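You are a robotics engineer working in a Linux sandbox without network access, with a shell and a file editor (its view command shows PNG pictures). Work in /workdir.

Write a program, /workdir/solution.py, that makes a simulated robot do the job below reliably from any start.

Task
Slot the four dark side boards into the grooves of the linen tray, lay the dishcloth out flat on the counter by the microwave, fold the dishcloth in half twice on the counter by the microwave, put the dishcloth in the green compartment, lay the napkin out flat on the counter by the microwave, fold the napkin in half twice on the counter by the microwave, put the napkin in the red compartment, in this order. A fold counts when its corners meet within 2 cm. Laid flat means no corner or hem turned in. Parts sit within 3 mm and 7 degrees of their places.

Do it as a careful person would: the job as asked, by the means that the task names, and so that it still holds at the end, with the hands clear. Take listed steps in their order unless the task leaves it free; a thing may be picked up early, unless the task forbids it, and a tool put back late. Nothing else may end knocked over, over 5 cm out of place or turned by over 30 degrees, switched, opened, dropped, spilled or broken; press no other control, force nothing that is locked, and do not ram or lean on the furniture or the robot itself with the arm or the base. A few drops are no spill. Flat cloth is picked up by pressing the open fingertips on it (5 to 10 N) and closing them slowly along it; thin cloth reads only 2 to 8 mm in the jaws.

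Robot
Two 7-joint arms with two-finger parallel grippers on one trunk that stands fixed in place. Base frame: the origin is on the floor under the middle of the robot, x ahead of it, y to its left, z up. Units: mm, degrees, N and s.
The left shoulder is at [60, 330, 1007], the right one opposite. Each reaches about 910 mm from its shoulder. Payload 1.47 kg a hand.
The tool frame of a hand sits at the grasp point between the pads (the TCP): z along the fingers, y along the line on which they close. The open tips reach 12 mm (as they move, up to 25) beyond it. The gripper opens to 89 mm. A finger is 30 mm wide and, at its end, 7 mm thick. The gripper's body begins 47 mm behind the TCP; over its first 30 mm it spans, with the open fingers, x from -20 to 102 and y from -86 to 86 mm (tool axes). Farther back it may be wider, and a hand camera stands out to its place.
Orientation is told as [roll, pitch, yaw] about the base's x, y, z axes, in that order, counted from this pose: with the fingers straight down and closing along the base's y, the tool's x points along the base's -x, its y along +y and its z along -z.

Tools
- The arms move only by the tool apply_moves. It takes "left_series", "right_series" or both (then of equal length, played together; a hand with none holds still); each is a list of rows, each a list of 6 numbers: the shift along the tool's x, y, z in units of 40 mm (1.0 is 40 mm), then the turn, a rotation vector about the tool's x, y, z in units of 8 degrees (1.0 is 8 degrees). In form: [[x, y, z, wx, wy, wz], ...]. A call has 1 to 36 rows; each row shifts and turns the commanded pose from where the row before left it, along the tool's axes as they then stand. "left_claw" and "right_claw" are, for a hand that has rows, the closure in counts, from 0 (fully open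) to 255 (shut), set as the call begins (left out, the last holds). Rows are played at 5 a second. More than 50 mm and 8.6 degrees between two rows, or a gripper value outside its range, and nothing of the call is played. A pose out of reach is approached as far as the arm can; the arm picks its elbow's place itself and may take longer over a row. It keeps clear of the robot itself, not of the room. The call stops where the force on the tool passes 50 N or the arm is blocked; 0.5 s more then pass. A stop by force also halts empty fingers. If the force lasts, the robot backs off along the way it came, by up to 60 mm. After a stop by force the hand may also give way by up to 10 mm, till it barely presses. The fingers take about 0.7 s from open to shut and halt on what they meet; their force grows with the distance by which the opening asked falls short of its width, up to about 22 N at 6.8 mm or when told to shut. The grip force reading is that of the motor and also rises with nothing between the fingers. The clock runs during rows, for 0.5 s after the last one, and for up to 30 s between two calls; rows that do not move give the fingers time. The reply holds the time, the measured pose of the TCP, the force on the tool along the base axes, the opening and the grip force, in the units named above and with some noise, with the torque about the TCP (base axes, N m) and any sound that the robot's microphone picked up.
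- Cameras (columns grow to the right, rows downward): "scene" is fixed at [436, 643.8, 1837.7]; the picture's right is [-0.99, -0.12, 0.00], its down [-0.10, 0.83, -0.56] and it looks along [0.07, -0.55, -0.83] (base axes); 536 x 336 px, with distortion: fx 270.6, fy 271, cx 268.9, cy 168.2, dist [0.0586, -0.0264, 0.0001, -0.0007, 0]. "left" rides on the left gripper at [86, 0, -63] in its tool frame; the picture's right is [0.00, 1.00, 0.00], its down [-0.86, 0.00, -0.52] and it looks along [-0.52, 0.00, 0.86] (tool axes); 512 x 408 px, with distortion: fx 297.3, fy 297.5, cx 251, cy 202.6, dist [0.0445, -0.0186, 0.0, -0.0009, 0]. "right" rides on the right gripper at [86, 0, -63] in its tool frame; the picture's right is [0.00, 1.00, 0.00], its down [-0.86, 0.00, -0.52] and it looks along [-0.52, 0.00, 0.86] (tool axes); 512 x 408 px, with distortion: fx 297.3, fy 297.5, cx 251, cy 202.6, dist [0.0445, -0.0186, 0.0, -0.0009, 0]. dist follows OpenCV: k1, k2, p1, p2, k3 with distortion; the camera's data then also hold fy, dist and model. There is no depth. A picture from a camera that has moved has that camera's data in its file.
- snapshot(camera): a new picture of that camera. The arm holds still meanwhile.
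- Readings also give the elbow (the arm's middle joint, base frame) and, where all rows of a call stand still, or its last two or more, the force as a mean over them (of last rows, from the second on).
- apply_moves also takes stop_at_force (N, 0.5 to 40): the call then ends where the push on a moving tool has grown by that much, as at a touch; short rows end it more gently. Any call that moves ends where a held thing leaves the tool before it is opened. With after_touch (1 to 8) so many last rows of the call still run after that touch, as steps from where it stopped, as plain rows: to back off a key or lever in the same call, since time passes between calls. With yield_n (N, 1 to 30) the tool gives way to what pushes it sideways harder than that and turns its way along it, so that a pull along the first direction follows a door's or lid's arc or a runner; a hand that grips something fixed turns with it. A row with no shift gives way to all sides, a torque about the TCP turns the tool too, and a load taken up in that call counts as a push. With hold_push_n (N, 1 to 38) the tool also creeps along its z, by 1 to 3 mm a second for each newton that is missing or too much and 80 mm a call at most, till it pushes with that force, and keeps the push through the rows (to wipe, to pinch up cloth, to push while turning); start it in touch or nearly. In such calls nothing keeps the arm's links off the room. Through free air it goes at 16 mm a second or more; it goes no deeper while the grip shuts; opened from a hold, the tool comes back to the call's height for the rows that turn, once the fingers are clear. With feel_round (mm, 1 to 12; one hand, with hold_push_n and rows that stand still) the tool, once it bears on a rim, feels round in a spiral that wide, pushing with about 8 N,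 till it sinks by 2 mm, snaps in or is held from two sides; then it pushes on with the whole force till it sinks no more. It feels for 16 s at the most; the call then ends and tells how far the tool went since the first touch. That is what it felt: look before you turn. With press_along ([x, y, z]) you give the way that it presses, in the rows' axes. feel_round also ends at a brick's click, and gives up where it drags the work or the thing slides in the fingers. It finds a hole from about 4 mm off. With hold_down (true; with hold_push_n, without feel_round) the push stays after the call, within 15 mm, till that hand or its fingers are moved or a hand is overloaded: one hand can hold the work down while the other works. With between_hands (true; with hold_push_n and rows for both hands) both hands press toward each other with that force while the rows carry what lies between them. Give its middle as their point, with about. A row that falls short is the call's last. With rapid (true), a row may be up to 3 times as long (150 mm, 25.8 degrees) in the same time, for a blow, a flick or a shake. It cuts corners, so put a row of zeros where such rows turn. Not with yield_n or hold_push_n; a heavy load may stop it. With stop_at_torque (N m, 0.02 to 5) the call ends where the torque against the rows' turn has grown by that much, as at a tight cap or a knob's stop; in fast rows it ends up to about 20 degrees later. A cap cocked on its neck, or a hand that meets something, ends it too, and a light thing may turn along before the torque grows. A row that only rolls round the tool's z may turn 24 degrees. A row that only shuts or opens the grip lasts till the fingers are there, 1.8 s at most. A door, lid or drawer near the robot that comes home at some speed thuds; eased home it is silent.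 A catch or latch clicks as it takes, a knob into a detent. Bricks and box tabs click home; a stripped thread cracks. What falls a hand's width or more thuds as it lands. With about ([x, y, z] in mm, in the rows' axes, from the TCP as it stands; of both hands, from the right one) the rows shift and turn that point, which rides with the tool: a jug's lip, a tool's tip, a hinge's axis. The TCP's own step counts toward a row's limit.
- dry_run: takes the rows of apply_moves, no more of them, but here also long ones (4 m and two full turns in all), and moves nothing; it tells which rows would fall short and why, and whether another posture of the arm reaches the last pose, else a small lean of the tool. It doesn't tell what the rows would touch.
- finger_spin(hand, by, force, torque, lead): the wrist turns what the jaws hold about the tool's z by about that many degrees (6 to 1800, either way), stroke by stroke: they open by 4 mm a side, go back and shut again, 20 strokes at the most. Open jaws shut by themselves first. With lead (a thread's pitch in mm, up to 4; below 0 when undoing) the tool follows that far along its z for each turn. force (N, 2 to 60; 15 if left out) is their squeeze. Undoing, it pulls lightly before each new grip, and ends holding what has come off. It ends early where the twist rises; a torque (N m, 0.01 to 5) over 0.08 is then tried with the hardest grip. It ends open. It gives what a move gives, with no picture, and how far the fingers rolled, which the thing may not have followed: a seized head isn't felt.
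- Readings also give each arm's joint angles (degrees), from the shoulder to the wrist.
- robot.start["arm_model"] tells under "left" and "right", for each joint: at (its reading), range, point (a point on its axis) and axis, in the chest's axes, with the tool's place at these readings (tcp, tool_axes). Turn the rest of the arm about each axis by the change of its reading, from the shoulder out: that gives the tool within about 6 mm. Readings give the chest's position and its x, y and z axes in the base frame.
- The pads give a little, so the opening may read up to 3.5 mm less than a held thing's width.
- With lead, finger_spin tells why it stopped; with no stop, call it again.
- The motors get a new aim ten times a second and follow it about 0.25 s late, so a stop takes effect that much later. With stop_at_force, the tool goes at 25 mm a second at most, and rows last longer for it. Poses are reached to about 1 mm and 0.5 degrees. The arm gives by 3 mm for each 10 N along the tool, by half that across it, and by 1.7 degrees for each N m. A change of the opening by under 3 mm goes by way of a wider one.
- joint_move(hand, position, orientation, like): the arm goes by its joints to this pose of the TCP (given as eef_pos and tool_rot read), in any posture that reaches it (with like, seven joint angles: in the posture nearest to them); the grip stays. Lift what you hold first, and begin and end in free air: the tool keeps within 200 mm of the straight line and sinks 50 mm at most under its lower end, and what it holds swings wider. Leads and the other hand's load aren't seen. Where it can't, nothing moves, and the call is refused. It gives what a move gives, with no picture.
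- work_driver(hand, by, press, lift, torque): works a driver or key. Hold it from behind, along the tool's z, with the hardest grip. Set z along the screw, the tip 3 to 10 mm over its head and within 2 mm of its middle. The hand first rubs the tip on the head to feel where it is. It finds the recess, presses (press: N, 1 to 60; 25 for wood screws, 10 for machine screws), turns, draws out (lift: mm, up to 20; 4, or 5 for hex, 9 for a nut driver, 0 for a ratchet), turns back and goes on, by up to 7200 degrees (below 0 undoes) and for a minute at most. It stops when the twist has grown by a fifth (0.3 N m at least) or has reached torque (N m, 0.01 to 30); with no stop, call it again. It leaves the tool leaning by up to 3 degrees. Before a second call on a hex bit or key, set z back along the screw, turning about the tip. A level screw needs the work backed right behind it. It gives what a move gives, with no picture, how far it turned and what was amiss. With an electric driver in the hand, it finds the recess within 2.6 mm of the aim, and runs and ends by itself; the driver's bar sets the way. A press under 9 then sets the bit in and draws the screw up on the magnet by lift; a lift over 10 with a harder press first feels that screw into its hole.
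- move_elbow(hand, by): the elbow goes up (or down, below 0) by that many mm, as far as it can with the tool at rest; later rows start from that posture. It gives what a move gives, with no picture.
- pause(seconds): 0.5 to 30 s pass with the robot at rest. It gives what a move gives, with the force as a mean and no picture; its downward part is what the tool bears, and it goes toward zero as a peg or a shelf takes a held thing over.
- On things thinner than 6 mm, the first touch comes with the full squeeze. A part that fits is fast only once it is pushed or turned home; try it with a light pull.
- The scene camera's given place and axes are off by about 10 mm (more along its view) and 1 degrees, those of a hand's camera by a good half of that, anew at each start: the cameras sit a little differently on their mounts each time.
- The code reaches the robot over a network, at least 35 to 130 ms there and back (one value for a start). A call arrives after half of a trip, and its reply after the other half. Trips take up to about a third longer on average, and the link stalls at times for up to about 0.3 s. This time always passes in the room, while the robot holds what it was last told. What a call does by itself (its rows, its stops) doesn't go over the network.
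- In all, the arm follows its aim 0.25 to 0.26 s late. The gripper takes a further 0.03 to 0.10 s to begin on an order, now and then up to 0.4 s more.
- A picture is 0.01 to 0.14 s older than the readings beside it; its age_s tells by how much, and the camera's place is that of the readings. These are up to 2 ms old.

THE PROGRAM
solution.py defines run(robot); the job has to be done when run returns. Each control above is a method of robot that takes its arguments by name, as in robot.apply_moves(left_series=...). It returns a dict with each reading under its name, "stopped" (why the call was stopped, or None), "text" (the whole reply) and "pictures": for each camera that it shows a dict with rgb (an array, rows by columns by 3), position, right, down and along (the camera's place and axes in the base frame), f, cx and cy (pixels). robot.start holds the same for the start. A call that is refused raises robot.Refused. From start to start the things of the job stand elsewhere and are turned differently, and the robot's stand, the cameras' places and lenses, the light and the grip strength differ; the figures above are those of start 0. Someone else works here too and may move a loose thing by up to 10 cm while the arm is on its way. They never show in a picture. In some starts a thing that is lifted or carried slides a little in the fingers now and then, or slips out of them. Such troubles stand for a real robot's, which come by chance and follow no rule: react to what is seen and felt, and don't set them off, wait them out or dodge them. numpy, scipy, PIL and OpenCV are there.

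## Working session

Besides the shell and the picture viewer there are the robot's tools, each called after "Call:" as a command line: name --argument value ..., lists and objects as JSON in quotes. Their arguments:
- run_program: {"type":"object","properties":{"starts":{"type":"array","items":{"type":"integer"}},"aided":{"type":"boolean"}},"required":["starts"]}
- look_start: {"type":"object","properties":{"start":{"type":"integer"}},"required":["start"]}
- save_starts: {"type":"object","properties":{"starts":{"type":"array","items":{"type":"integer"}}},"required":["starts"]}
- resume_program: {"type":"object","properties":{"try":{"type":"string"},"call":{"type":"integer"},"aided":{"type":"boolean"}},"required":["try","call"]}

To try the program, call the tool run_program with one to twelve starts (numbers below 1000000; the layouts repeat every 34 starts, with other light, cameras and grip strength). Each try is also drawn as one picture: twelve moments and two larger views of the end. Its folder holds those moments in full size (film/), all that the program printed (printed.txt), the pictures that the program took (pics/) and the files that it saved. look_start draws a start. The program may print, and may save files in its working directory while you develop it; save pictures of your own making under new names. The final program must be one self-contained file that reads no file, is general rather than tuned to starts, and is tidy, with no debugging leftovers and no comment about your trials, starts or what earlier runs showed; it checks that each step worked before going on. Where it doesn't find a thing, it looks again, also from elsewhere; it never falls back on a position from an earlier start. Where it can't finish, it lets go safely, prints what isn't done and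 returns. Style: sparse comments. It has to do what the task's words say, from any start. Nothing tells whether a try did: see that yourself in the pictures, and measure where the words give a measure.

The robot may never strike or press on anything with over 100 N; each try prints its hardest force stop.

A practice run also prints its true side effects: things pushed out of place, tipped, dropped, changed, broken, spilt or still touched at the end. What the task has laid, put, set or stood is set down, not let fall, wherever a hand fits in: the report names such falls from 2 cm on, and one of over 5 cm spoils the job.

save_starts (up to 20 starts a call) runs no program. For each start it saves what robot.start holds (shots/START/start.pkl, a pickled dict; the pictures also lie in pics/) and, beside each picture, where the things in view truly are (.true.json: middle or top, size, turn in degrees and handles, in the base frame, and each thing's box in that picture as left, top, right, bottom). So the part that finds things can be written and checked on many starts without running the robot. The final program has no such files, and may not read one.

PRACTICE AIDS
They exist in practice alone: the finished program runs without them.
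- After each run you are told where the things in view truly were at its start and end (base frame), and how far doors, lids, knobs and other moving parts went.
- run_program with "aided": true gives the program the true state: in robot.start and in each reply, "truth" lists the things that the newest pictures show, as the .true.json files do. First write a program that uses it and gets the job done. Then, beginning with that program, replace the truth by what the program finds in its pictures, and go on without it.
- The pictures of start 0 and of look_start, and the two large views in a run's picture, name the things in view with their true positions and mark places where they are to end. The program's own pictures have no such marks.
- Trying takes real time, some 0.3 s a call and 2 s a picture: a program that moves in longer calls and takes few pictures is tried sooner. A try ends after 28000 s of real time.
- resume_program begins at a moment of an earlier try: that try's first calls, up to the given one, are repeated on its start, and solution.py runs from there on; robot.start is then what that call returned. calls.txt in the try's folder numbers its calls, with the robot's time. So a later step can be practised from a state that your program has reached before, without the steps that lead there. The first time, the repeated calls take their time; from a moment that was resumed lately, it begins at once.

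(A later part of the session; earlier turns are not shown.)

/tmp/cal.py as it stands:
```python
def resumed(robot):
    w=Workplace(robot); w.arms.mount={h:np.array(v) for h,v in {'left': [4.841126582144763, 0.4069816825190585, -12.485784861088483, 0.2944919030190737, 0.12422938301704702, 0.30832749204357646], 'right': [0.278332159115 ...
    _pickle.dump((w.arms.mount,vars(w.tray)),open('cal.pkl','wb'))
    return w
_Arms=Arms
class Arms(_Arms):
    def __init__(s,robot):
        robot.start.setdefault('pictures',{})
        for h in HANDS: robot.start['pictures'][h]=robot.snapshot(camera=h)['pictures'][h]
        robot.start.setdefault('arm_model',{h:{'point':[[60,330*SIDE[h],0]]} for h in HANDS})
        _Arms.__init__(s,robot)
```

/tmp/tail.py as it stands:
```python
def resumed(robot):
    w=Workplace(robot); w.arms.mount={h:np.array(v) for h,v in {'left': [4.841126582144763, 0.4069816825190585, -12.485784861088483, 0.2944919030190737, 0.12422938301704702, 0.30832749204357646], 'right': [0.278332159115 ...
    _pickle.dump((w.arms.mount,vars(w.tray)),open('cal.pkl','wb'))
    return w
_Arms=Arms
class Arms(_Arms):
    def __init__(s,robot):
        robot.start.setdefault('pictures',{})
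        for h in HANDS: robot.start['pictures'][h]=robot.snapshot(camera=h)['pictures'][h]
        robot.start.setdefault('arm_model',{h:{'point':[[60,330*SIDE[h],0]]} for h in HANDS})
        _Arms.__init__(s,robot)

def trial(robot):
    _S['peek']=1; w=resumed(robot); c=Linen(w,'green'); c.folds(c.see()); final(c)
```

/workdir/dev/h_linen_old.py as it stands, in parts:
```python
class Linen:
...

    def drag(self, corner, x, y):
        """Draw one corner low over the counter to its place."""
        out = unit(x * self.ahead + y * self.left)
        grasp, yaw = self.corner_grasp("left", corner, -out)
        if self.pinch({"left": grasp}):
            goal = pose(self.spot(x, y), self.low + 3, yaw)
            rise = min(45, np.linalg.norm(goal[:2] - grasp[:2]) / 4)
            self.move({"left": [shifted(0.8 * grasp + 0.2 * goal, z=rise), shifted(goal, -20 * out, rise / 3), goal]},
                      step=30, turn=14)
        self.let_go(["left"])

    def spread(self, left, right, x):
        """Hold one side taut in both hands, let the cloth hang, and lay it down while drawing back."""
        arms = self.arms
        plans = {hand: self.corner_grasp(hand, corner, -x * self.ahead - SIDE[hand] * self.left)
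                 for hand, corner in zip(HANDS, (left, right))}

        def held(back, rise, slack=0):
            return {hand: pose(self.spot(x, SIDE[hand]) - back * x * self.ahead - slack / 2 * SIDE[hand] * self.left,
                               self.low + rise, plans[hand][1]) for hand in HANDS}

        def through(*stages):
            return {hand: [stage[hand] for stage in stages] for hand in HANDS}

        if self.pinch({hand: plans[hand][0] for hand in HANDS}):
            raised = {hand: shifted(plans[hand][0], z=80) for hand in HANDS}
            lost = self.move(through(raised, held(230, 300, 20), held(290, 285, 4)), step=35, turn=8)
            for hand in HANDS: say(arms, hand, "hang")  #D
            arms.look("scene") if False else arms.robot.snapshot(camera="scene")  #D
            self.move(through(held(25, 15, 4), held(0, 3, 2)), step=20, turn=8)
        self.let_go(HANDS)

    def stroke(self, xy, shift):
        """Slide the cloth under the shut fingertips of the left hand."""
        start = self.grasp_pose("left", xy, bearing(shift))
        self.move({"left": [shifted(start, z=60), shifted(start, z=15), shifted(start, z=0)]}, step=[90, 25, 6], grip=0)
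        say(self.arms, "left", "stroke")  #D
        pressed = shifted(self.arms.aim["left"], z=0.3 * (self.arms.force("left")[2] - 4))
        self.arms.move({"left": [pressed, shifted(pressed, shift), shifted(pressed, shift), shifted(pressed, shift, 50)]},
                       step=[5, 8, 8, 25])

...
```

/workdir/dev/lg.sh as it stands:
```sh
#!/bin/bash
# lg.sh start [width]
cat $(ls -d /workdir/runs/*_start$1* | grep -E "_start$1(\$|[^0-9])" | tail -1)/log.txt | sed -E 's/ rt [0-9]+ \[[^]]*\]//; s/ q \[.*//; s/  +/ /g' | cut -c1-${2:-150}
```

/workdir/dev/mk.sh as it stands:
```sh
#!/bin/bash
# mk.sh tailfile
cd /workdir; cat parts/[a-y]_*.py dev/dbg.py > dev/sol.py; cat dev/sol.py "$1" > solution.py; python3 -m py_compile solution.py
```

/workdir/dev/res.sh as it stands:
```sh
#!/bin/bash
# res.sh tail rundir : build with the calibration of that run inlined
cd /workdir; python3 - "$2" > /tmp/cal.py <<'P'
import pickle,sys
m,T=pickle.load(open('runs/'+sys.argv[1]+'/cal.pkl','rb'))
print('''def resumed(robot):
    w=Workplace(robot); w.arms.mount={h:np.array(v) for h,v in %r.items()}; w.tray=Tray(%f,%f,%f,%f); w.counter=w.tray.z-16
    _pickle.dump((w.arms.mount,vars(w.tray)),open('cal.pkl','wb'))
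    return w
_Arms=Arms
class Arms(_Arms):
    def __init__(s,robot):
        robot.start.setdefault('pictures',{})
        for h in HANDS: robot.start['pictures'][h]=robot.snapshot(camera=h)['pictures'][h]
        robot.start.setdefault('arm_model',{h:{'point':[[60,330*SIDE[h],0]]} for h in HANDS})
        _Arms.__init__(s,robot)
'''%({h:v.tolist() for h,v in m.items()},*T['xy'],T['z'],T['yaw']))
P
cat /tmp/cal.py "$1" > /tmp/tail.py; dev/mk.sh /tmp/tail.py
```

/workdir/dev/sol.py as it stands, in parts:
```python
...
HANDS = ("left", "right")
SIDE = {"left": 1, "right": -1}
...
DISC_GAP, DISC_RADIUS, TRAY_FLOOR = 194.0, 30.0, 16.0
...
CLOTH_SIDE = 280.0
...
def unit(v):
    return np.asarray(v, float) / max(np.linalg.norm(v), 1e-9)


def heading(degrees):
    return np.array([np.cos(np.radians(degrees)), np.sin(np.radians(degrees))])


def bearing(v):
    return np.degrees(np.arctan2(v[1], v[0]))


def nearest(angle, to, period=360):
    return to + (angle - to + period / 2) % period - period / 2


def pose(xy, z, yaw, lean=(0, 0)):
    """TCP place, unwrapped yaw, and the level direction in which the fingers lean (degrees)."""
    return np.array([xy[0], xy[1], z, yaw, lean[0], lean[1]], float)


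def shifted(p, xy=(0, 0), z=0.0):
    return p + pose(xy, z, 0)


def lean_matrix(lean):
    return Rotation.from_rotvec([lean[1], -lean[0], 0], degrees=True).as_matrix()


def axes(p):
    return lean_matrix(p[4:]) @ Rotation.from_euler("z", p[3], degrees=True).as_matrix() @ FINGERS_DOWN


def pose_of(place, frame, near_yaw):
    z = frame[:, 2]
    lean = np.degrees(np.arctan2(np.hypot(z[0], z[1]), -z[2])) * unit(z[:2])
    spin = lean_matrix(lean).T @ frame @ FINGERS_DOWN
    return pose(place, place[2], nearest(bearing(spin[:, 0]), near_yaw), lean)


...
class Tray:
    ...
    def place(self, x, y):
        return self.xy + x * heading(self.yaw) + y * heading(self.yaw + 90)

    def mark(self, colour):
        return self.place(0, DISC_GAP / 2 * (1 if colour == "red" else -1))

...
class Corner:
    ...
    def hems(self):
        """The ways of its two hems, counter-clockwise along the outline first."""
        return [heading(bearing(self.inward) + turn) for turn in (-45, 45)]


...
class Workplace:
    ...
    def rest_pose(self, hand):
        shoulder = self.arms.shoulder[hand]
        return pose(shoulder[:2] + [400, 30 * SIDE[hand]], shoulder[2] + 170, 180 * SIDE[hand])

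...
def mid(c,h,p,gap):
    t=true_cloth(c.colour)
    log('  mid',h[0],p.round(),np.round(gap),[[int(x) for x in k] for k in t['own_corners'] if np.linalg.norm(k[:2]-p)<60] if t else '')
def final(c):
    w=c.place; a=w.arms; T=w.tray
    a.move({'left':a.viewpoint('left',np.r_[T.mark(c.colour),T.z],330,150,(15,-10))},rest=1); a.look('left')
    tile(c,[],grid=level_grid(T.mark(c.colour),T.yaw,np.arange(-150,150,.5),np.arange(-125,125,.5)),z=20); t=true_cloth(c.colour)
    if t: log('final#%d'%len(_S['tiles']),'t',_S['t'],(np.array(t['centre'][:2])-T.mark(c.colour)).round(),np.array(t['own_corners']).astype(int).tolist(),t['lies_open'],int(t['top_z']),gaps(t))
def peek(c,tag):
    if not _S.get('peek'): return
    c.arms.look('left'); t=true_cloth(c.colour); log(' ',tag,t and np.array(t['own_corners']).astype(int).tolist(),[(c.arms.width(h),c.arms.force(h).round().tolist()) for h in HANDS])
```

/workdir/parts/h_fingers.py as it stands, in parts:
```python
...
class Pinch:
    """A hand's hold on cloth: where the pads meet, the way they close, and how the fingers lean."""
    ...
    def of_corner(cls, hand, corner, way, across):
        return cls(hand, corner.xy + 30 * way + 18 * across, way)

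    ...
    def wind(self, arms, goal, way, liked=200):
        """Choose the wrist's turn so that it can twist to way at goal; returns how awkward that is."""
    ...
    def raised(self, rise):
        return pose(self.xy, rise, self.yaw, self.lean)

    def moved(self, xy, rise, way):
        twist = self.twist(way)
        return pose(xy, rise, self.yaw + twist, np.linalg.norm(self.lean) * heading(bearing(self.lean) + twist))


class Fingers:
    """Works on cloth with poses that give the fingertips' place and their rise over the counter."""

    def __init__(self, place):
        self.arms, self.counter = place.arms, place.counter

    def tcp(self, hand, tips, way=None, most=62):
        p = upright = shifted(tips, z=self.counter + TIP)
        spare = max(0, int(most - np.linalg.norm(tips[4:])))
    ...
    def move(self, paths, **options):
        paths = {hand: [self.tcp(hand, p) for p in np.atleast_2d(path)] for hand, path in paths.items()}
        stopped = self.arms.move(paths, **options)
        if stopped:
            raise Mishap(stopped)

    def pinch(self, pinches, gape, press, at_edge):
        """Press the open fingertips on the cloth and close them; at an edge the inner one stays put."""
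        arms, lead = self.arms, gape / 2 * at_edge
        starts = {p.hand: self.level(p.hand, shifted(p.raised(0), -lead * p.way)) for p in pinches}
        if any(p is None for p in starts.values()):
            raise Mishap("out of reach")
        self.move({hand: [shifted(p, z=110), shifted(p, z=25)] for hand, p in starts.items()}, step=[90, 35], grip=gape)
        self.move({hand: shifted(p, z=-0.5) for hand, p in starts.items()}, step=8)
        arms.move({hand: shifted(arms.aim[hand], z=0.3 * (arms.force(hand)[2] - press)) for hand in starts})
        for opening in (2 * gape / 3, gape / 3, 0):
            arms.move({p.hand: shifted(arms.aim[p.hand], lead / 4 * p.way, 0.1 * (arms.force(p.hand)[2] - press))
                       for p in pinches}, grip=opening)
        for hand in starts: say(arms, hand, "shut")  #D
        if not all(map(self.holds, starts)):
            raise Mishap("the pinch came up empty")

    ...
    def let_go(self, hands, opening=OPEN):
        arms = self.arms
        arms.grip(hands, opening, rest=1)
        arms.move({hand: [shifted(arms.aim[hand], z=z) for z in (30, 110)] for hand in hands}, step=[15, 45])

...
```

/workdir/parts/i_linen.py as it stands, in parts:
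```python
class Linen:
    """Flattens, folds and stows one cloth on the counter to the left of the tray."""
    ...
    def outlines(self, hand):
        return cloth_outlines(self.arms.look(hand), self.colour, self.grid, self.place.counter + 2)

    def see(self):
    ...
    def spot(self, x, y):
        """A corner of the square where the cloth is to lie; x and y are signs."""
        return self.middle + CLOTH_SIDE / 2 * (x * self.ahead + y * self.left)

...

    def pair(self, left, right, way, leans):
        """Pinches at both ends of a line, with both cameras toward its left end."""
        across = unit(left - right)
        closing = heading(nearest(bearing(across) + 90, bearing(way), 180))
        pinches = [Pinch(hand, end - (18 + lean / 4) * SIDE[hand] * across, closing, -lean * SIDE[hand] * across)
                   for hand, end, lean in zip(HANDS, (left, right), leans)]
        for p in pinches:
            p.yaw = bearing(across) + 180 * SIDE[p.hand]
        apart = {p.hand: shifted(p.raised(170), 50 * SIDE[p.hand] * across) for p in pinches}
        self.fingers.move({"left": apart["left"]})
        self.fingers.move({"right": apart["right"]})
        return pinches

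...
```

```bash
cd /workdir && cat dev/mont.py dev/crop.py dev/tiles.py; ls runs/029_start3 runs/028_start3 runs/026_start3 | tr '\n' ' '; python3 dev/mont.py 4 0.6 runs/029_start3/tile0[1-4].jpg runs/028_start3/tile0[1-4].jpg; grep -h -E "GAP|hang|laid|final" runs/029_start3/log.txt runs/028_start3/log.txt | cut -c1-200
```

```text
import sys,cv2,numpy as np,glob,os
# mont.py cols scale files...
cols=int(sys.argv[1]); sc=float(sys.argv[2]); fs=sys.argv[3:]
ims=[]
for f in fs:
    a=cv2.imread(f); a=cv2.resize(a,None,fx=sc,fy=sc,interpolation=cv2.INTER_CUBIC if sc>1 else cv2.INTER_AREA)
    cv2.putText(a,os.path.basename(f)[:-4],(4,14),0,0.5,(0,0,0),3);cv2.putText(a,os.path.basename(f)[:-4],(4,14),0,0.5,(0,255,255),1)
    ims.append(a)
H=max(a.shape[0] for a in ims);W=max(a.shape[1] for a in ims)
rows=(len(ims)+cols-1)//cols
m=np.zeros((rows*H,cols*W,3),np.uint8)
for i,a in enumerate(ims): m[i//cols*H:i//cols*H+a.shape[0],i%cols*W:i%cols*W+a.shape[1]]=a
cv2.imwrite('/workdir/dev/v.png',m)
import sys,cv2,numpy as np
# crop.py run cols scale start#tile ...
run=sys.argv[1]; cols=int(sys.argv[2]); sc=float(sys.argv[3]); ims=[]
for k in sys.argv[4:]:
    s,n=k.split('#'); a=cv2.imread(f'/workdir/runs/{run}_start{s}/tile{int(n):02d}.jpg')[190:560,95:465]
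    a=cv2.resize(a,None,fx=sc,fy=sc,interpolation=cv2.INTER_CUBIC); cv2.putText(a,k,(2,14),0,0.5,(0,0,0),1); ims.append(a)
while len(ims)%cols: ims.append(np.zeros_like(ims[0]))
cv2.imwrite('/workdir/dev/v.png',np.vstack([np.hstack(ims[i:i+cols]) for i in range(0,len(ims),cols)]))
import sys,glob,cv2,numpy as np
# tiles.py run starts(comma) [scale] [cols] [first:last]
run=sys.argv[1]; sc=float(sys.argv[3]) if len(sys.argv)>3 else 0.36; cols=int(sys.argv[4]) if len(sys.argv)>4 else 10
lo,hi=(map(int,sys.argv[5].split(':')) if len(sys.argv)>5 else (1,999))
rows=[]
for s in sys.argv[2].split(','):
    ims=[]
    for f in sorted(glob.glob(f'/workdir/runs/{run}_start{s}/tile*.jpg'),key=lambda f:int(f.split('tile')[-1][:-4]))[lo-1:hi]:
        a=cv2.imread(f)[30:570]; a=cv2.resize(a,(int(500*sc),int(540*sc)),interpolation=cv2.INTER_AREA)
        cv2.putText(a,s+'#'+f.split('tile')[-1][:-4],(2,a.shape[0]-4),0,0.4,(0,255,255),1); ims.append(a)
    while len(ims)%cols: ims.append(np.zeros_like(ims[0]))
    rows+=[np.hstack(ims[i:i+cols]) for i in range(0,len(ims),cols)]
cv2.imwrite('/workdir/dev/v.png',np.vstack(rows))
runs/026_start3: cal.pkl calls.txt film film.png log.txt pics printed.txt solution.py tile01.jpg tile02.jpg tile03.jpg  runs/028_start3: cal.pkl calls.txt film film.png log.txt pics printed.txt solution.py tile01.jpg tile02.jpg tile03.jpg tile04.jpg  runs/029_start3: cal.pkl calls.txt film film.png log.txt pics printed.txt solution.py tile01.jpg tile02.jpg tile03.jpg tile04.jpg   hang [[578, 453, 949], [596, 168, 955], [592, 162, 946], [577, 443, 948]] [(3.0, [0.0, 0.0, -0.0]), (2.4, [-1.0, -1.0, -0.0])]
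  laid [[436, 428, 913], [557, 167, 915], [561, 161, 916], [435, 412, 916]] [(3.0, [0.0, 1.0, 0.0]), (2.4, [-1.0, -1.0, 0.0])]
see#2 t 121.60 38887 [[437, 432, 914], [537, 168, 915], [540, 161, 917], [435, 417, 916]] 0.51 925 GAP2 7 15
  hang [[505, 308, 911], [518, 295, 913], [489, 283, 929], [467, 313, 963]] [(5.1, [-0.0, 0.0, 0.0]), (9.6, [-0.0, 0.0, -0.0])]
  laid [[514, 313, 929], [526, 310, 911], [523, 258, 911], [531, 263, 913]] [(5.1, [-0.0, -0.0, 0.0]), (9.7, [0.0, 0.0, -1.0])]
see#3 t 155.10 20447 [[510, 313, 926], [524, 312, 911], [522, 260, 911], [524, 262, 921]] 0.28 939 GAP4 56
  hang [[623, 293, 958], [644, 273, 974], [623, 213, 1002], [584, 234, 1027]] [(5.9, [-1.0, 0.0, 1.0]), (9.9, [0.0, 0.0, 0.0])]
  laid [[454, -184, 962], [451, -201, 945], [502, -272, 927], [502, -265, 929]] [(5.9, [-0.0, 0.0, 0.0]), (9.9, [-0.0, 0.0, 0.0])]
final#4 t 186.90 [-8.0, 10.0] [[454, -186, 962], [451, -201, 945], [502, -273, 927], [503, -265, 929]] 0.30 962 
  hang [[583, 463, 950], [621, 179, 946], [605, 156, 967], [583, 434, 948]] [(1.7, [0.0, 0.0, -0.0]), (2.0, [1.0, -0.0, -2.0])]
  laid [[553, 464, 911], [697, 214, 911], [652, 158, 911], [558, 429, 914]] [(1.7, [-1.0, -0.0, 1.0]), (2.0, [-0.0, -0.0, -1.0])]
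  hang [[617, 324, 944], [620, 324, 961], [552, 276, 924], [575, 311, 941]] [(10.9, [-1.0, -2.0, -1.0]), (3.0, [2.0, 1.0, 0.0])]
  laid [[539, 420, 913], [584, 388, 916], [521, 332, 911], [504, 375, 920]] [(10.9, [-0.0, 0.0, -1.0]), (3.0, [0.0, -1.0, -0.0])]
  hang [[628, 360, 992], [632, 354, 1024], [588, 277, 961], [583, 294, 968]] [(2.4, [1.0, 0.0, 0.0]), (2.9, [0.0, 0.0, 0.0])]
  laid [[477, -135, 930], [539, -122, 939], [465, -231, 927], [468, -222, 939]] [(2.4, [-1.0, -0.0, 1.0]), (2.9, [0.0, 1.0, -1.0])]
final#4 t 177.40 [6.0, -23.0] [[478, -132, 930], [538, -122, 939], [462, -227, 927], [465, -218, 939]] 0.33 958 
```

View /workdir/dev/v.png

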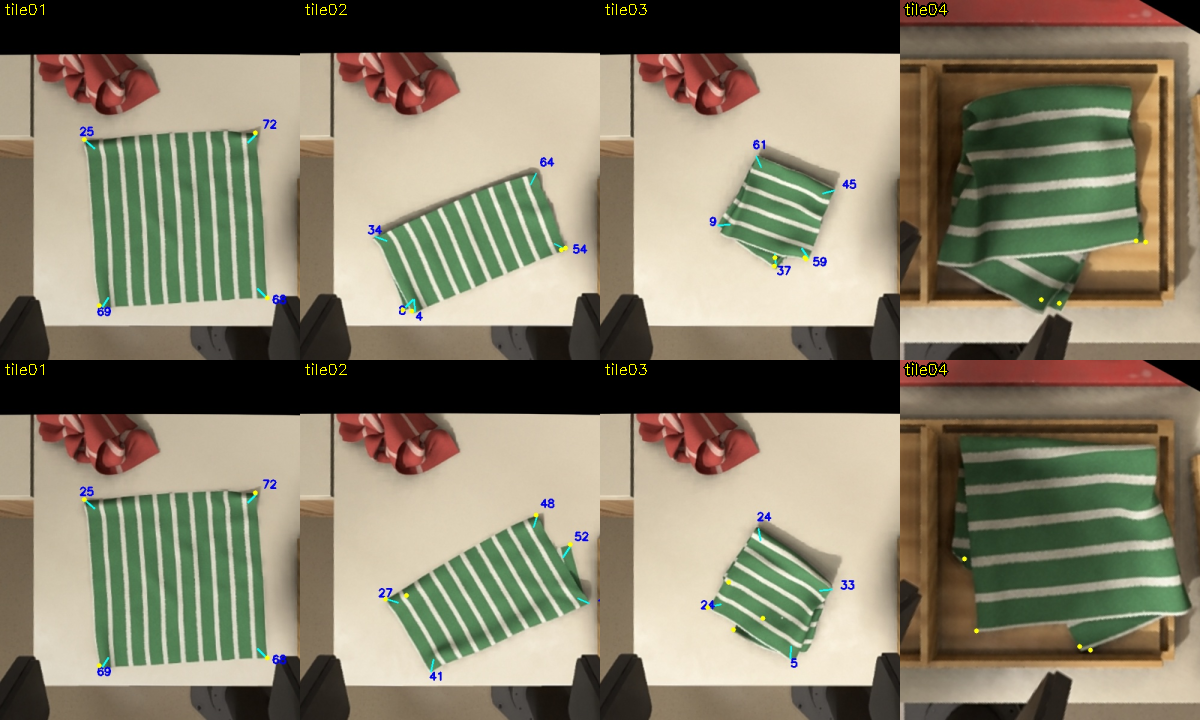

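```bash
cd /workdir && for d in runs/0[12]*; do g=$(grep -h -o -E "GAP[24].*" $d/log.txt 2>/dev/null | tr '\n' ';'); [ -n "$g" ] && echo $d $g; done; sed -n '/def fold/,/def stow/p' dev/h_linen_old.py; cat dev/t_e4.py dev/t_e7.py; sed -n 1,49p dev/t_e5.py
```

```text
runs/024_start0 GAP2 3 13;GAP4 23;GAP4 35;GAP2 26 30;
runs/024_start14 GAP2 8 9;GAP4 26;GAP4 28;
runs/024_start3 GAP2 8 15;GAP4 59;
runs/026_start3 GAP2 4 12;GAP4 28;
runs/027_start3 GAP2 4 12;GAP4 34;GAP4 42;
runs/029_start3 GAP2 7 15;GAP4 56;
    def fold(self, outline, body, way, centre, splay, tilt, shut):
        """Lift by the end opposite body, lay the lower half down toward way, and bring the rest back over it."""
        arms = self.arms
        tips = outline.tips()
        first = np.argmin((tips + np.roll(tips, -1, 0)) @ body)
        tips = np.roll(tips, -first, 0)
        ends, inward = dict(zip(HANDS, tips)), dict(zip(HANDS, map(unit, tips[:1:-1] - tips[:2])))
        hem, left = tips[0] - tips[1], heading(bearing(way) + 90)
        grasps = {}
        for hand in HANDS:
            yaw = nearest(bearing(inward[hand]) - 90, bearing(arms.outward(hand, centre)) + (270 if splay else 215) * SIDE[hand] - (bearing(way) - bearing(body)) / 2, 180)
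            grasps[hand] = pose(ends[hand] + 9 * inward[hand] - (18 + 0.3 * splay) * SIDE[hand] * unit(hem), self.low, yaw,
                                tilt * inward[hand] - splay * SIDE[hand] * unit(hem))
        half = np.linalg.norm(grasps["left"][:2] - grasps["right"][:2]) / 2

        def held(hand, along, rise):
            return pose(centre + along * way + half * SIDE[hand] * left, self.low + rise,
                        grasps[hand][3] + nearest(bearing(way) - bearing(inward[hand]), 0), -splay * SIDE[hand] * left)

        if self.pinch(grasps, inward, shut=shut):
            stages = [(-125, 280), (-125, 270), (-110, 245), (-45, 210), (60, 125), (5, 70)]
            self.move({hand: [shifted(grasps[hand], 50 * body, 200)] + [held(hand, *stage) for stage in stages]
                       for hand in HANDS}, step=[35, 25, 2, 15, 20, 20, 20], turn=8)
            for hand in HANDS: say(arms, hand, "mid")  #D
            paths = {}
            for hand in HANDS:
                end = held(hand, -64, 26)
                expected = end[:2] + 20 * SIDE[hand] * left
                seen = [corner for patch in self.outlines(hand) for corner in patch.corners
                        if corner.inward @ unit(way - SIDE[hand] * left) > 0.9 and np.linalg.norm(corner.xy - expected) < 50]
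                log("  lower corner", expected, [(c.xy.round().tolist(), round(float(c.score), 2)) for c in seen])  #D
                if seen:
                    end[:2] = min(seen, key=lambda corner: corner.xy @ way).xy - (np.linalg.norm(hem) / 2 - half) * SIDE[hand] * left
                paths[hand] = [shifted(end, 40 * way, 12), shifted(end, 30 * way)]
            self.move(paths, step=15)
        self.let_go(HANDS)
def trial(robot):
    w=resumed(robot); a=w.arms; c=Linen(w,'green')
    o=c.see(); o.flat(); tr(robot,'dishcloth','')
    for x,y in((1,-1),(-1,1),(1,1)):
        out=unit(x*c.ahead+y*c.left); c.stroke(tipat(c,o,x,y)-24*out,18*out)
        o=c.see(); o.flat(); tr(robot,'dishcloth','')
def trial(robot):
    w=resumed(robot); a=w.arms; c=Linen(w,'green'); o=c.see(); N='dishcloth'
    c.fold(o,c.ahead,heading(-65),c.middle+15*c.ahead,0,0); o=c.see(); tr(robot,N,'f1')
    c.fold(o,heading(25),heading(15),c.middle-25*c.left,15,1.5); o=c.see(); tr(robot,N,'f2')
def own(robot):
    for cam in ('left','right','scene'):
        for t in robot.snapshot(camera=cam).get('truth',[]):
            if t['name']==NAME: r=np.array(t['own_corners'])
    return r
def pinch2(c,G,inw):
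    arms=c.arms
    c.move({h:[shifted(p,z=110),shifted(p,z=25)] for h,p in G.items()},step=[90,35],grip=c.GAPE)
    c.move({h:shifted(p,z=-1) for h,p in G.items()},step=8)
    arms.move({h:shifted(arms.aim[h],z=0.3*(arms.force(h)[2]-c.PRESS)) for h in G})
    for op in np.linspace(c.GAPE,0,4)[1:]:
        arms.move({h:shifted(arms.aim[h],inw[h]/3) for h in G},grip=op)
    log('pinch',[arms.width(h) for h in G])
def fold1(c,o,x,clo,gape,ix,iy,lean,fx,fy):
    G={};P={};inw={}; c.GAPE=gape; robot=c.arms.robot
    for h in HANDS:
        s=SIDE[h]; a,b=tipat(c,o,x,s),tipat(c,o,-x,s); u=unit(b-a)
        G[h]=g=c.grasp_pose(h,a+ix*u-s*iy*c.left,bearing(u)+90*(clo=='y'),s*(230 if clo=='x' else 180))
        inw[h]=(-s*c.left*(fy-iy) if clo=='y' else 0*u)
        P[h]=arc(c,shifted(g,inw[h]),pose(b-fx*u-s*fy*c.left,c.low+8,g[3],-lean*u))
    pinch2(c,G,inw); c.move({h:P[h][:7] for h in HANDS},step=20,turn=8)
    q=own(robot); log('mid',q.astype(int).tolist())
    for h in HANDS:
        s=SIDE[h]; b=max(q[q[:,2]<920][:,:2],key=lambda p:p[1]*s); d=b-fx*u-s*fy*c.left-P[h][-1][:2]
        P[h]=[c.arms.reaching(h,shifted(p,d)) for p in P[h][7:]]
    c.move(P,step=15,turn=8); log('end',own(robot).astype(int).tolist(),[c.arms.width(h) for h in HANDS])
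    c.let_go(HANDS)
def fold2(c,o,clo,gape,ins,l0,l1,fin,off,press):
    a=(tipat(c,o,1,-1)+tipat(c,o,-1,-1))/2+off*c.ahead; b=(tipat(c,o,1,1)+tipat(c,o,-1,1))/2+off*c.ahead; u=unit(b-a); c.GAPE=gape; c.PRESS=press
    g=pose(a+ins*u,c.low+2,nearest(bearing(u)+clo-90,220,180),l0*u); robot=c.arms.robot
    pinch2(c,{'left':g},{'left':0*u}); P=arc(c,g,pose(b-fin*u,c.low+12,g[3],-l1*u))
    c.move({'left':P[:7]},step=20,turn=8); q=own(robot); log('mid',q.astype(int).tolist())
    d=(np.sort(q[:,1])[-2:].mean()-b[1])*u
    c.move({'left':[shifted(p,d) for p in P[7:]]},step=15,turn=8); log('end',own(robot).astype(int).tolist())
    c.let_go(['left'])
def stow(c,o,gape,off,yaw,press):
    T=c.place.tray; goal=T.place(-3,97 if c.colour=='red' else -97); c.GAPE=gape; c.PRESS=press; off=np.array(off,float)
    g=pose(o.centre+off,c.low+5,yaw); e=pose(goal+off,c.low+16+10,yaw)
    pinch2(c,{'left':g},{'left':0*off})
    c.move({'left':shifted(g,-off*2,190)},step=25); log('air',own(c.arms.robot).astype(int).tolist())
    c.move({'left':[shifted(e,-off*2,170),shifted(e,-off*2,110),e]},step=25)
    c.let_go(['left'])
    c.arms.move({'left':c.arms.viewpoint('left',np.r_[goal,926],330,180,(20,-10))},grip=OPEN)
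NAME='dishcloth'
def trial(robot):
    w=resumed(robot); a=w.arms; c=Linen(w,'green'); c.PRESS=6; o=c.see()
    if V[0]: fold1(c,o,*V[0]); o=c.see(); tr(robot,NAME,'f1')
    if V[1]: fold2(c,o,*V[1]); o=c.see(); tr(robot,NAME,'f2')
    if V[2]: stow(c,o,*V[2]); tr(robot,NAME,'stow')
```

```bash
cd /workdir && for d in runs/01[5-9]* runs/02[0-3]*; do echo "== $d $(tail -1 $d/solution.py | cut -c1-140)"; grep -h -E "^(f1|f2|stow|mid |end|air|pinch)" $d/log.txt | grep -v "^mid [lr]" | cut -c1-140; done
```

```text
== runs/015_start4         o=c.see(); o.flat(); tr(robot,'dishcloth','')
== runs/016_start4 V=[(-1,'x',40,10,18,0,20,18),(0,44,28,0,0,28,0,8),(60,(0,0),180,8)]
pinch [3.3, 2.8]
mid [[649, 407, 913], [649, 130, 913], [596, 130, 983], [589, 398, 986]]
end [[650, 406, 913], [650, 129, 912], [628, 135, 918], [627, 405, 920]] [2.5, 2.8]
pinch [5.0]
mid [[645, 399, 913], [655, 243, 911], [618, 309, 987], [607, 398, 915]]
end [[646, 401, 913], [642, 257, 913], [617, 352, 933], [607, 400, 915]]
pinch [3.4]
air [[633, 395, 913], [632, 350, 1027], [539, 358, 1048], [598, 390, 915]]
== runs/017_start4 V=[(1,'y',32,10,20,45,10,35),(90,44,12,30,35,12,0,8),(44,(-38,38),225,8)]
pinch [1.4, 2.3]
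mid [[482, 371, 987], [463, 152, 982], [384, 120, 911], [391, 404, 911]]
end [[430, 384, 925], [405, 142, 922], [382, 123, 911], [388, 402, 912]] [1.4, 2.3]
pinch [3.8]
mid [[436, 380, 916], [389, 266, 988], [439, 261, 989], [388, 398, 911]]
end [[437, 383, 915], [429, 328, 966], [452, 311, 936], [389, 399, 911]]
pinch [2.1]
air [[503, 314, 1108], [467, 263, 911], [493, 299, 943], [374, 265, 911]]
== runs/018_start4 V=[(40,10,18,18,12),(44,10,1.5,8,15,18,14),None]
pinch [2.8, 3.3]
mid [[441, 423, 911], [438, 147, 911], [507, 133, 981], [508, 413, 984]]
end [[436, 429, 911], [433, 151, 911], [453, 143, 922], [458, 422, 926]] [2.5, 3.0]
pinch [4.3]
mid [[457, 317, 1000], [445, 353, 911], [418, 323, 914], [469, 306, 1000]]
end [[463, 348, 937], [451, 360, 911], [418, 324, 913], [471, 329, 943]]
== runs/019_start4     c.fold(o,heading(25),heading(15),c.middle-25*c.left,15,1.5); o=c.see(); tr(robot,N,'f2')
== runs/020_start4     a.move({'left':w.rest_pose('left')}); a.move({'right':a.viewpoint('right',np.r_[T.place(0,-97),T.z],300,-180,(22,0))},rest=1); a.look('r
== runs/021_start4 V=(10,54,14,3,0.5)
== runs/022_start4 V=(10,54,14,3,0.5,9,34)
== runs/023_start4 V=(10,54,14,3,0.5,9,34)
```

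```bash
cd /workdir && grep -h -E "GAP|hang|laid|final" runs/026_start3/log.txt runs/027_start3/log.txt | cut -c1-170; grep -h -E "GAP" runs/024_start{0,14,3}/log.txt | cut -c1-150; python3 dev/mont.py 4 0.6 runs/026_start3/tile0[23].jpg runs/027_start3/tile0[23].jpg $(for s in 0 14; do for n in $(grep GAP4 runs/024_start$s/log.txt | grep -o '#[0-9]*' | tr -d '#'); do printf "runs/024_start$s/tile%02d.jpg " $n; done; done)
```

```text
hang [[595, 454, 958], [619, 169, 961], [604, 165, 951], [590, 443, 957]]
laid [[720, 441, 911], [461, 315, 914], [457, 318, 916], [709, 445, 915]]
see#2 t 122.40 38849 [[719, 440, 912], [461, 316, 913], [457, 318, 915], [708, 444, 915]] 0.51 925 GAP2 4 12
hang [[611, 363, 947], [599, 353, 948], [591, 360, 968], [610, 369, 953]]
laid [[526, 321, 911], [521, 319, 921], [525, 346, 911], [537, 332, 911]]
see#3 t 148.10 20022 [[526, 321, 911], [521, 318, 920], [524, 345, 911], [537, 332, 911]] 0.28 948 GAP4 28
see#1 t 123.70 38957 [[719, 440, 912], [461, 316, 913], [457, 318, 915], [708, 444, 915]] 0.51 925 GAP2 4 12
hang [[600, 427, 965], [583, 410, 962], [581, 406, 965], [629, 422, 984]]
laid [[488, 399, 911], [486, 397, 912], [494, 429, 911], [517, 407, 911]]
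see#2 t 148.40 20828 [[490, 404, 911], [488, 402, 912], [497, 433, 911], [519, 407, 912]] 0.27 937 GAP4 34
hang [[547, 382, 994], [537, 397, 985], [543, 414, 999], [552, 375, 997]]
laid [[498, -254, 927], [497, -277, 933], [478, -266, 927], [518, -254, 927]]
final#3 t 173.90 [-2.0, -3.0] [[498, -256, 927], [497, -279, 933], [477, -268, 927], [517, -255, 927]] 0.26 962 GAP4 42
see#11 t 234.70 38300 [[642, 394, 919], [644, 397, 919], [389, 268, 918], [396, 257, 913]] 0.51 931 GAP2 3 13
see#12 t 259.60 18952 [[445, 304, 917], [434, 284, 911], [440, 293, 911], [447, 287, 928]] 0.26 943 GAP4 23
final#13 t 282.70 [-4.0, -4.0] [[585, -189, 937], [556, -172, 927], [565, -192, 929], [560, -191, 940]] 0.28 954 GAP4 35
see#23 t 472.20 35861 [[424, 237, 920], [419, 261, 930], [665, 397, 920], [675, 368, 922]] 0.45 941 GAP2 26 30
see#10 t 193.20 38121 [[603, 353, 916], [364, 217, 911], [361, 218, 920], [611, 351, 915]] 0.51 926 GAP2 8 9
see#11 t 218.90 17746 [[384, 241, 911], [391, 246, 917], [389, 249, 925], [398, 262, 920]] 0.26 940 GAP4 26
final#12 t 234.00 [17.0, 500.0] [[382, 235, 911], [389, 244, 916], [388, 249, 924], [394, 260, 915]] 0.25 941 GAP4 28
see#5 t 112.30 38533 [[710, 446, 920], [462, 310, 917], [464, 302, 915], [704, 435, 929]] 0.52 929 GAP2 8 15
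see#6 t 139.10 20313 [[485, 305, 911], [525, 340, 932], [525, 342, 934], [515, 340, 913]] 0.28 943 GAP4 59
```

View /workdir/dev/v.png

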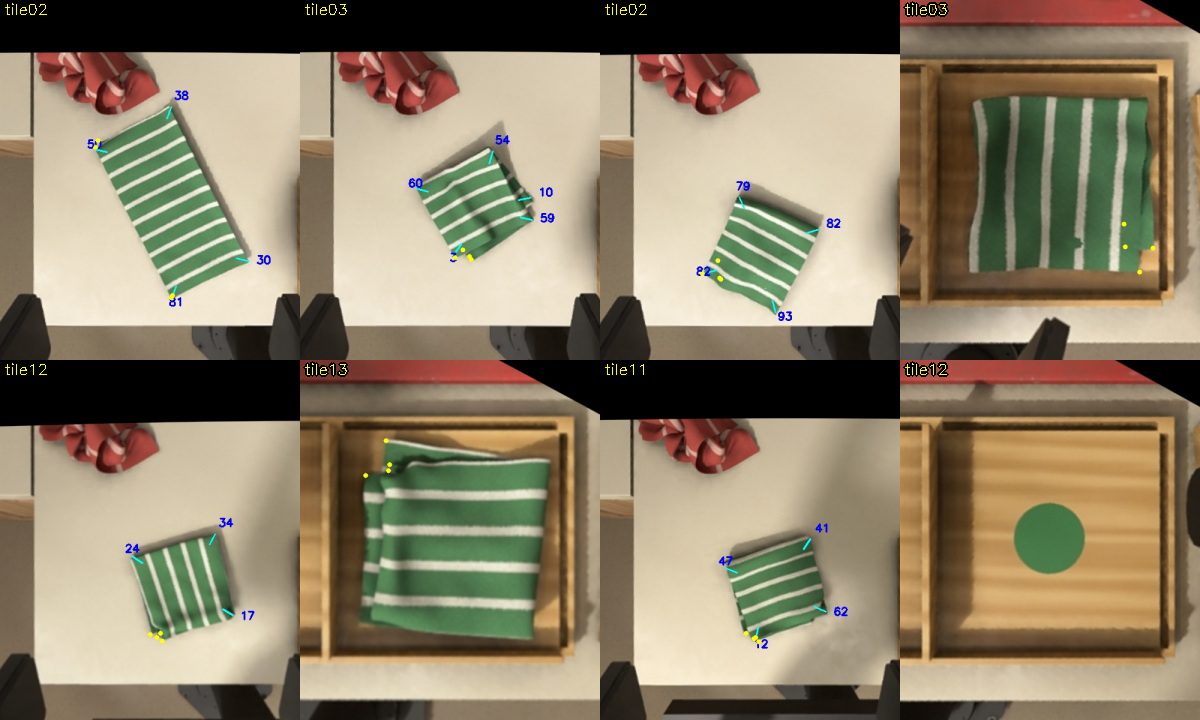

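```bash
cd /workdir && cp parts/i_linen.py dev/i_linen_mid.py && python3 - <<'P'
s=open('parts/i_linen.py').read()
i=s.index('    def pair(')
s=s[:i]+'''    def drag(self, corner, x, y):
        """Draw one corner low over the counter to its place."""
        out = unit(x * self.ahead + y * self.left)
        twist = np.clip(nearest(bearing(-out) - bearing(corner.inward), 0), -130, 130)
        goal = self.spot(x, y) - 33 * out

        def awkward(pinch):
            strain = pinch.wind(self.arms, goal, heading(bearing(pinch.way) + twist))
            level = self.fingers.level("left", pinch.raised(0))
            return strain + (1e4 if level is None else 8 * np.linalg.norm(level[4:]))

        pinch = min((Pinch.of_corner("left", corner.xy, *hems) for hems in itertools.permutations(corner.hems())),
                    key=awkward)
        self.fingers.pinch([pinch])
        start, end = pinch.raised(0), pose(goal, 14, pinch.yaw + twist)
        rise = min(45, np.linalg.norm(goal - pinch.xy) / 4)
        self.fingers.move({"left": [shifted(0.8 * start + 0.2 * end, z=rise), shifted(end, -20 * out, rise / 5), end]},
                          step=30, turn=14)
        self.fingers.let_go(["left"])

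    def spread(self, left, right, sign):
        """Hold one side taut in both hands, let the cloth hang, and lay it down while drawing back."""
        body = sign * self.ahead
        hem = Hem([Pinch.of_corner(hand, corner.xy, *corner.hems()[::-int(sign) * SIDE[hand]])
                   for hand, corner in zip(HANDS, (left, right))], CLOTH_SIDE - 42)
        for p in hem.pinches:
            p.wind(self.arms, self.spot(0, SIDE[p.hand]), body, 215)
        self.fingers.pinch(hem.pinches)
        self.fingers.move(hem.lifted([(0, 80)]), step=35)
        self.fingers.move(hem.paths(self.middle, body, [(80, 290), (142, 280), (142, 270), (128, 245), (62, 210),
                                                        (-60, 110), (-112, 22)]), step=[30, 20, 2, 15, 20, 20, 20], turn=8)
        self.fingers.let_go(HANDS)

    def narrow_hem(self, outline, body):
        """Bring both hands over the end opposite body, leaning apart, with both cameras toward its left."""
        left, right = sorted(outline.tips(body)[:2], key=lambda tip: -tip @ (self.left + self.ahead / 2))
        across = unit(left - right)
        way = heading(nearest(bearing(across) + 90, bearing(body), 180))
        pinches = [Pinch(hand, end + 30 * way - (18 + lean / 4) * SIDE[hand] * across, way, -lean * SIDE[hand] * across)
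                   for hand, end, lean in zip(HANDS, (left, right), (8, 32))]
        for p in pinches:
            p.yaw = bearing(across) + 180 * SIDE[p.hand]
            self.fingers.move({p.hand: shifted(p.raised(170), 50 * SIDE[p.hand] * across)})
        return Hem(pinches, length=np.linalg.norm(left - right))

    def part(self):
        arms = self.arms
        across = unit((arms.aim["left"] - arms.aim["right"])[:2])
        arms.move({hand: shifted(arms.aim[hand], 50 * SIDE[hand] * across, 40) for hand in HANDS})
        arms.move({"right": self.place.rest_pose("right")})

    def lower_hem(self, hem, base, way):
        """The middle of the lower half's hem and the way from there to the crease, as both hands see them."""
        left, gaps = hem.left(way), {}
        for hand in HANDS:
            expected, out = base + hem.length / 2 * SIDE[hand] * left, 0.5 * SIDE[hand] * left - way
            points = [point for patch in self.outlines(hand) for point in patch.points]
            gap = max(points, key=lambda point: point @ out, default=np.zeros(2)) - expected
            mid(self, hand, expected + gap, [gap @ way, gap @ left])  #D
            if np.linalg.norm(gap) < 60:
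                gaps[hand] = gap
        if len(gaps) == 2:
            way = unit(way + (gaps["right"] - gaps["left"]) @ way / hem.length * left)
        return base + sum(gaps.values()) / max(len(gaps), 1), way

    def first_fold(self, outline, base, way):
        """Lift by the near side, lay the lower half down from base toward way, and bring the rest back over it."""
        tips = outline.tips(self.ahead)
        across = tips[0] - tips[1]
        hem = Hem([Pinch.of_corner(hand, tip, unit(far - tip), -SIDE[hand] * unit(across))
                   for hand, tip, far in zip(HANDS, tips, tips[::-1])], length=np.linalg.norm(across))
        for p in hem.pinches:
            p.wind(self.arms, base + hem.span / 2 * SIDE[p.hand] * hem.left(way), way, 215)
        self.fingers.pinch(hem.pinches)
        self.fingers.move(hem.lifted([(40, 200)]), step=35)
        self.fingers.move(hem.paths(base, way, [(-5, 280), (-5, 270), (10, 245), (75, 210), (180, 125), (115, 70)]),
                          step=[25, 2, 15, 20, 20, 20], turn=8)
        for stages in ([(62, 42)], [(40, 36), (28, 26)]):
            base, way = self.lower_hem(hem, base, way)
            self.fingers.move(hem.paths(base, way, stages), step=15, rest=1)
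        self.fingers.let_go(HANDS)
        return way

    def second_fold(self, outline, body, base, way, pitch=0, last=(28, 30)):
        """Lift the end opposite body, draw the other end to base, and lay the first over onto it."""
        hem = self.narrow_hem(outline, body)
        self.fingers.pinch(hem.pinches, 44, 9)
        self.fingers.move(hem.lifted([(5, 40)]), step=20)
        self.fingers.move(hem.paths(base, way, [(190, 90), (150, 108), (100, 90)], over=True), step=18, turn=8, rest=1)
        peek(self, "apex")  #D
        for stages in ([(62, 52)], [(last[0] + 12, last[1] + 10), last]):
            base, way = self.lower_hem(hem, base, way)
            self.fingers.move(hem.paths(base, way, stages, over=True, pitch=pitch), step=15, turn=8, rest=1)
        peek(self, "laid")  #D
        self.fingers.let_go(HANDS, 70)
        self.part()
        return way

    def stow(self, outline, body):
        """Carry the folded cloth by all four hems, and trail it down into its compartment."""
        tray = self.place.tray
        hem = self.narrow_hem(outline, body)
        self.fingers.pinch(hem.pinches, 50, 11)
        self.fingers.move(hem.lifted([(5, 60), (50, 200)]), step=20)
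        peek(self, "hang")  #D
        way = heading(nearest(tray.yaw, bearing(body), 180))
        stages = np.array([(0, 190), (60, 180), (60, 170), (60, 116), (45, 100), (0, 65), (-25, 40), (-35, 34)]) + (0, TRAY_FLOOR)
        self.fingers.move(hem.paths(tray.mark(self.colour) - 3 * heading(tray.yaw), way, stages),
                          step=[25, 20, 2, 15, 15, 15, 15, 15], turn=8)
        peek(self, "laid")  #D
        self.fingers.let_go(HANDS, 70)
        self.part()
'''
open('parts/i_linen.py','w').write(s)
s=open('parts/h_fingers.py').read()
s=s.replace('corner.xy + 30 * way','corner + 30 * way')
i=s.index('    def moved('); j=s.index('class Fingers')
s=s[:i]+'''
class Hem:
    """One side of a cloth between both hands; the pinches are held span apart, and its corners are length apart."""

    def __init__(self, pinches, span=None, length=None):
        self.pinches, self.length = pinches, length
        self.line = pinches[0].xy - pinches[1].xy
        self.span = span or np.linalg.norm(self.line)

    def left(self, way):
        return heading(nearest(bearing(way) + 90, bearing(self.line), 180))

    def lifted(self, stages):
        return {p.hand: [shifted(p.raised(rise), along * p.way) for along, rise in stages] for p in self.pinches}

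    def paths(self, base, way, stages, over=False, pitch=0):
        """Waypoints for stages, each a distance from base toward way and a rise; over turns the cloth's face down."""
        paths, left = {}, self.left(way)
        middle = base + (np.linalg.norm(self.pinches[1].lean) - np.linalg.norm(self.pinches[0].lean)) / 8 * left
        for p in self.pinches:
            yaw = p.yaw + p.twist(-way if over else way)
            frame = lean_matrix(pitch * way) @ axes(pose(base, 0, yaw, -np.linalg.norm(p.lean) * SIDE[p.hand] * left))
            paths[p.hand] = [pose_of(np.r_[middle + along * way + self.span / 2 * SIDE[p.hand] * left, rise], frame, yaw)
                             for along, rise in stages]
        return paths


'''+s[j:]
s=s.replace('''    def pinch(self, pinches, gape, press, at_edge):
        """Press the open fingertips on the cloth and close them; at an edge the inner one stays put."""
        arms, lead = self.arms, gape / 2 * at_edge''','''    def pinch(self, pinches, gape=42, press=7):
        """Press one fingertip on the cloth, and sweep the hem up to it with the other."""
        arms, lead = self.arms, gape / 2''')
open('parts/h_fingers.py','w').write(s)
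P
cat > dev/t_e11.py <<'P'
def trial(robot):
    _S['peek']=1; w=resumed(robot); c=Linen(w,'green'); T=c.table
    way=c.second_fold(c.see(),heading(28),T.place(35,345),heading(T.yaw+200)); c.stow(c.see(),way); final(c)
P
dev/res.sh dev/t_e11.py 024_start3
```

```text
(no output)
```

Call:
resume_program --try "026_start3" --call 80 --aided true

```text
start 3: the program ran to its end; ended at 160 s after 30 calls; force stops 0; side effects: none; picture: runs/030_start3/film.png
truly, at the start (base frame, mm): side board middle [530.0, -336.0, 942.0], turned 5.0 degrees; side board middle [533.0, -370.0, 942.0], turned 5.0 degrees; side board middle [536.0, -404.0, 942.0], turned 5.0 degrees; side board middle [539.0, -438.0, 942.0], turned 5.0 degrees; dishcloth middle [681.0, 200.0, 929.0], its own corners [[641.0, 293.0, 929.0], [749.0, 229.0, 911.0], [743.0, 196.0, 920.0], [566.0, 221.0, 911.0]], 26% lying open; counter by the microwave top [680.0, 300.0, 910.0], turned -90.0 degrees; green compartment top [552.0, -192.0, 926.0], turned -90.0 degrees; napkin middle [825.0, 443.0, 933.0], its own corners [[836.0, 419.0, 911.0], [801.0, 338.0, 913.0], [846.0, 374.0, 911.0], [826.0, 527.0, 911.0]], 20% lying open; red compartment top [552.0, 2.0, 926.0], turned -90.0 degrees; linen tray middle [555.0, -95.0, 933.0], turned -90.0 degrees; slotted rack middle [535.0, -387.0, 918.0], turned -85.0 degrees
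truly, at the end (base frame, mm): side board middle [530.0, -336.0, 942.0], turned 5.0 degrees; side board middle [533.0, -370.0, 942.0], turned 5.0 degrees; side board middle [536.0, -404.0, 942.0], turned 5.0 degrees; dishcloth middle [566.0, 233.0, 916.0], its own corners [[588.0, 326.0, 911.0], [533.0, 166.0, 938.0], [610.0, 334.0, 921.0], [579.0, 329.0, 912.0]], 28% lying open; counter by the microwave top [680.0, 300.0, 910.0], turned -90.0 degrees; napkin middle [825.0, 443.0, 933.0], its own corners [[836.0, 419.0, 911.0], [801.0, 338.0, 913.0], [846.0, 374.0, 911.0], [826.0, 527.0, 911.0]], 20% lying open; red compartment top [552.0, 2.0, 926.0], turned -90.0 degrees; bread slice middle [760.0, -63.0, 928.0]; microwave power dial middle [940.0, 116.0, 1105.0], turned to 180.0 degrees (shut 0.0, open 180.0); linen tray middle [555.0, -95.0, 933.0], turned -90.0 degrees; microwave timer dial middle [940.0, 116.0, 1008.0], turned to 0.0 degrees (shut 0.0, open 300.0); ham slice middle [871.0, -61.0, 923.0]; microwave door middle [968.0, 346.0, 1052.0], turned to 0.0 degrees (shut 0.0, open 100.0); plastic board middle [820.0, -140.0, 915.0], turned -90.0 degrees; bread slice middle [762.0, -219.0, 928.0]
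truly, parts that move: microwave power dial turns from 0 (shut) to 180 (open) degrees: 180 at the start, 180 to 180 on the way, 180 at the end; microwave timer dial turns from 0 (shut) to 300 (open) degrees: 0 at the start, 0 to 0 on the way, 0 at the end; microwave door turns from 0 (shut) to 100 (open) degrees: 0 at the start, 0 to 0 on the way, 0 at the end
```

```bash
cd /workdir; dev/lg.sh 3 170; python3 dev/mont.py 3 0.7 runs/030_start3/tile0*.jpg
```

```text
see#1 t 123.70 38920 [[719, 440, 912], [461, 316, 913], [457, 318, 915], [708, 444, 915]] 0.51 925 GAP2 4 12
shut l t 135.40 F [-1.1, -1.9, 7.4] w 2.90 7.00
shut r t 135.40 F [0.3, 0.4, 3.6] w 3.80 28.50
 apex [[588, 326, 912], [476, 137, 916], [470, 282, 1001], [577, 329, 915]] [(2.9, [0.0, -0.0, 0.0]), (3.8, [0.0, -1.0, 0.0])]
 mid l [585.0, 322.0] [-22.0, 1.0] [[588, 326, 912], [577, 329, 915]]
 mid r [653.0, 208.0] [-46.0, 8.0] []
 mid l [586.0, 322.0] [1.0, -3.0] [[588, 326, 912], [577, 328, 915]]
 mid r [651.0, 207.0] [2.0, 3.0] []
 laid [[588, 326, 911], [534, 166, 937], [559, 311, 940], [577, 329, 913]] [(2.9, [-0.0, -1.0, 0.0]), (3.8, [-1.0, -0.0, 0.0])]
see#2 t 155.30 19682 [[588, 326, 911], [533, 166, 938], [610, 334, 921], [579, 329, 912]] 0.28 947 
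ceback (most recent call last):
 File "solution.py", line 1015, in run
 try: trial(robot)
 ~~~~~^^^^^^^
 File "solution.py", line 1075, in trial
 way=c.second_fold(c.see(),heading(28),T.place(35,345),heading(T.yaw+200)); c.stow(c.see(),way); final(c)
 ~~~~~~^^^^^^^^^^^^^
 File "solution.py", line 990, in stow
 self.fingers.pinch(hem.pinches, 50, 11)
 ~~~~~~~~~~~~~~~~~~^^^^^^^^^^^^^^^^^^^^^
 File "solution.py", line 790, in pinch
 raise Mishap("out of reach")
<run_path>.Mishap: out of reach
```

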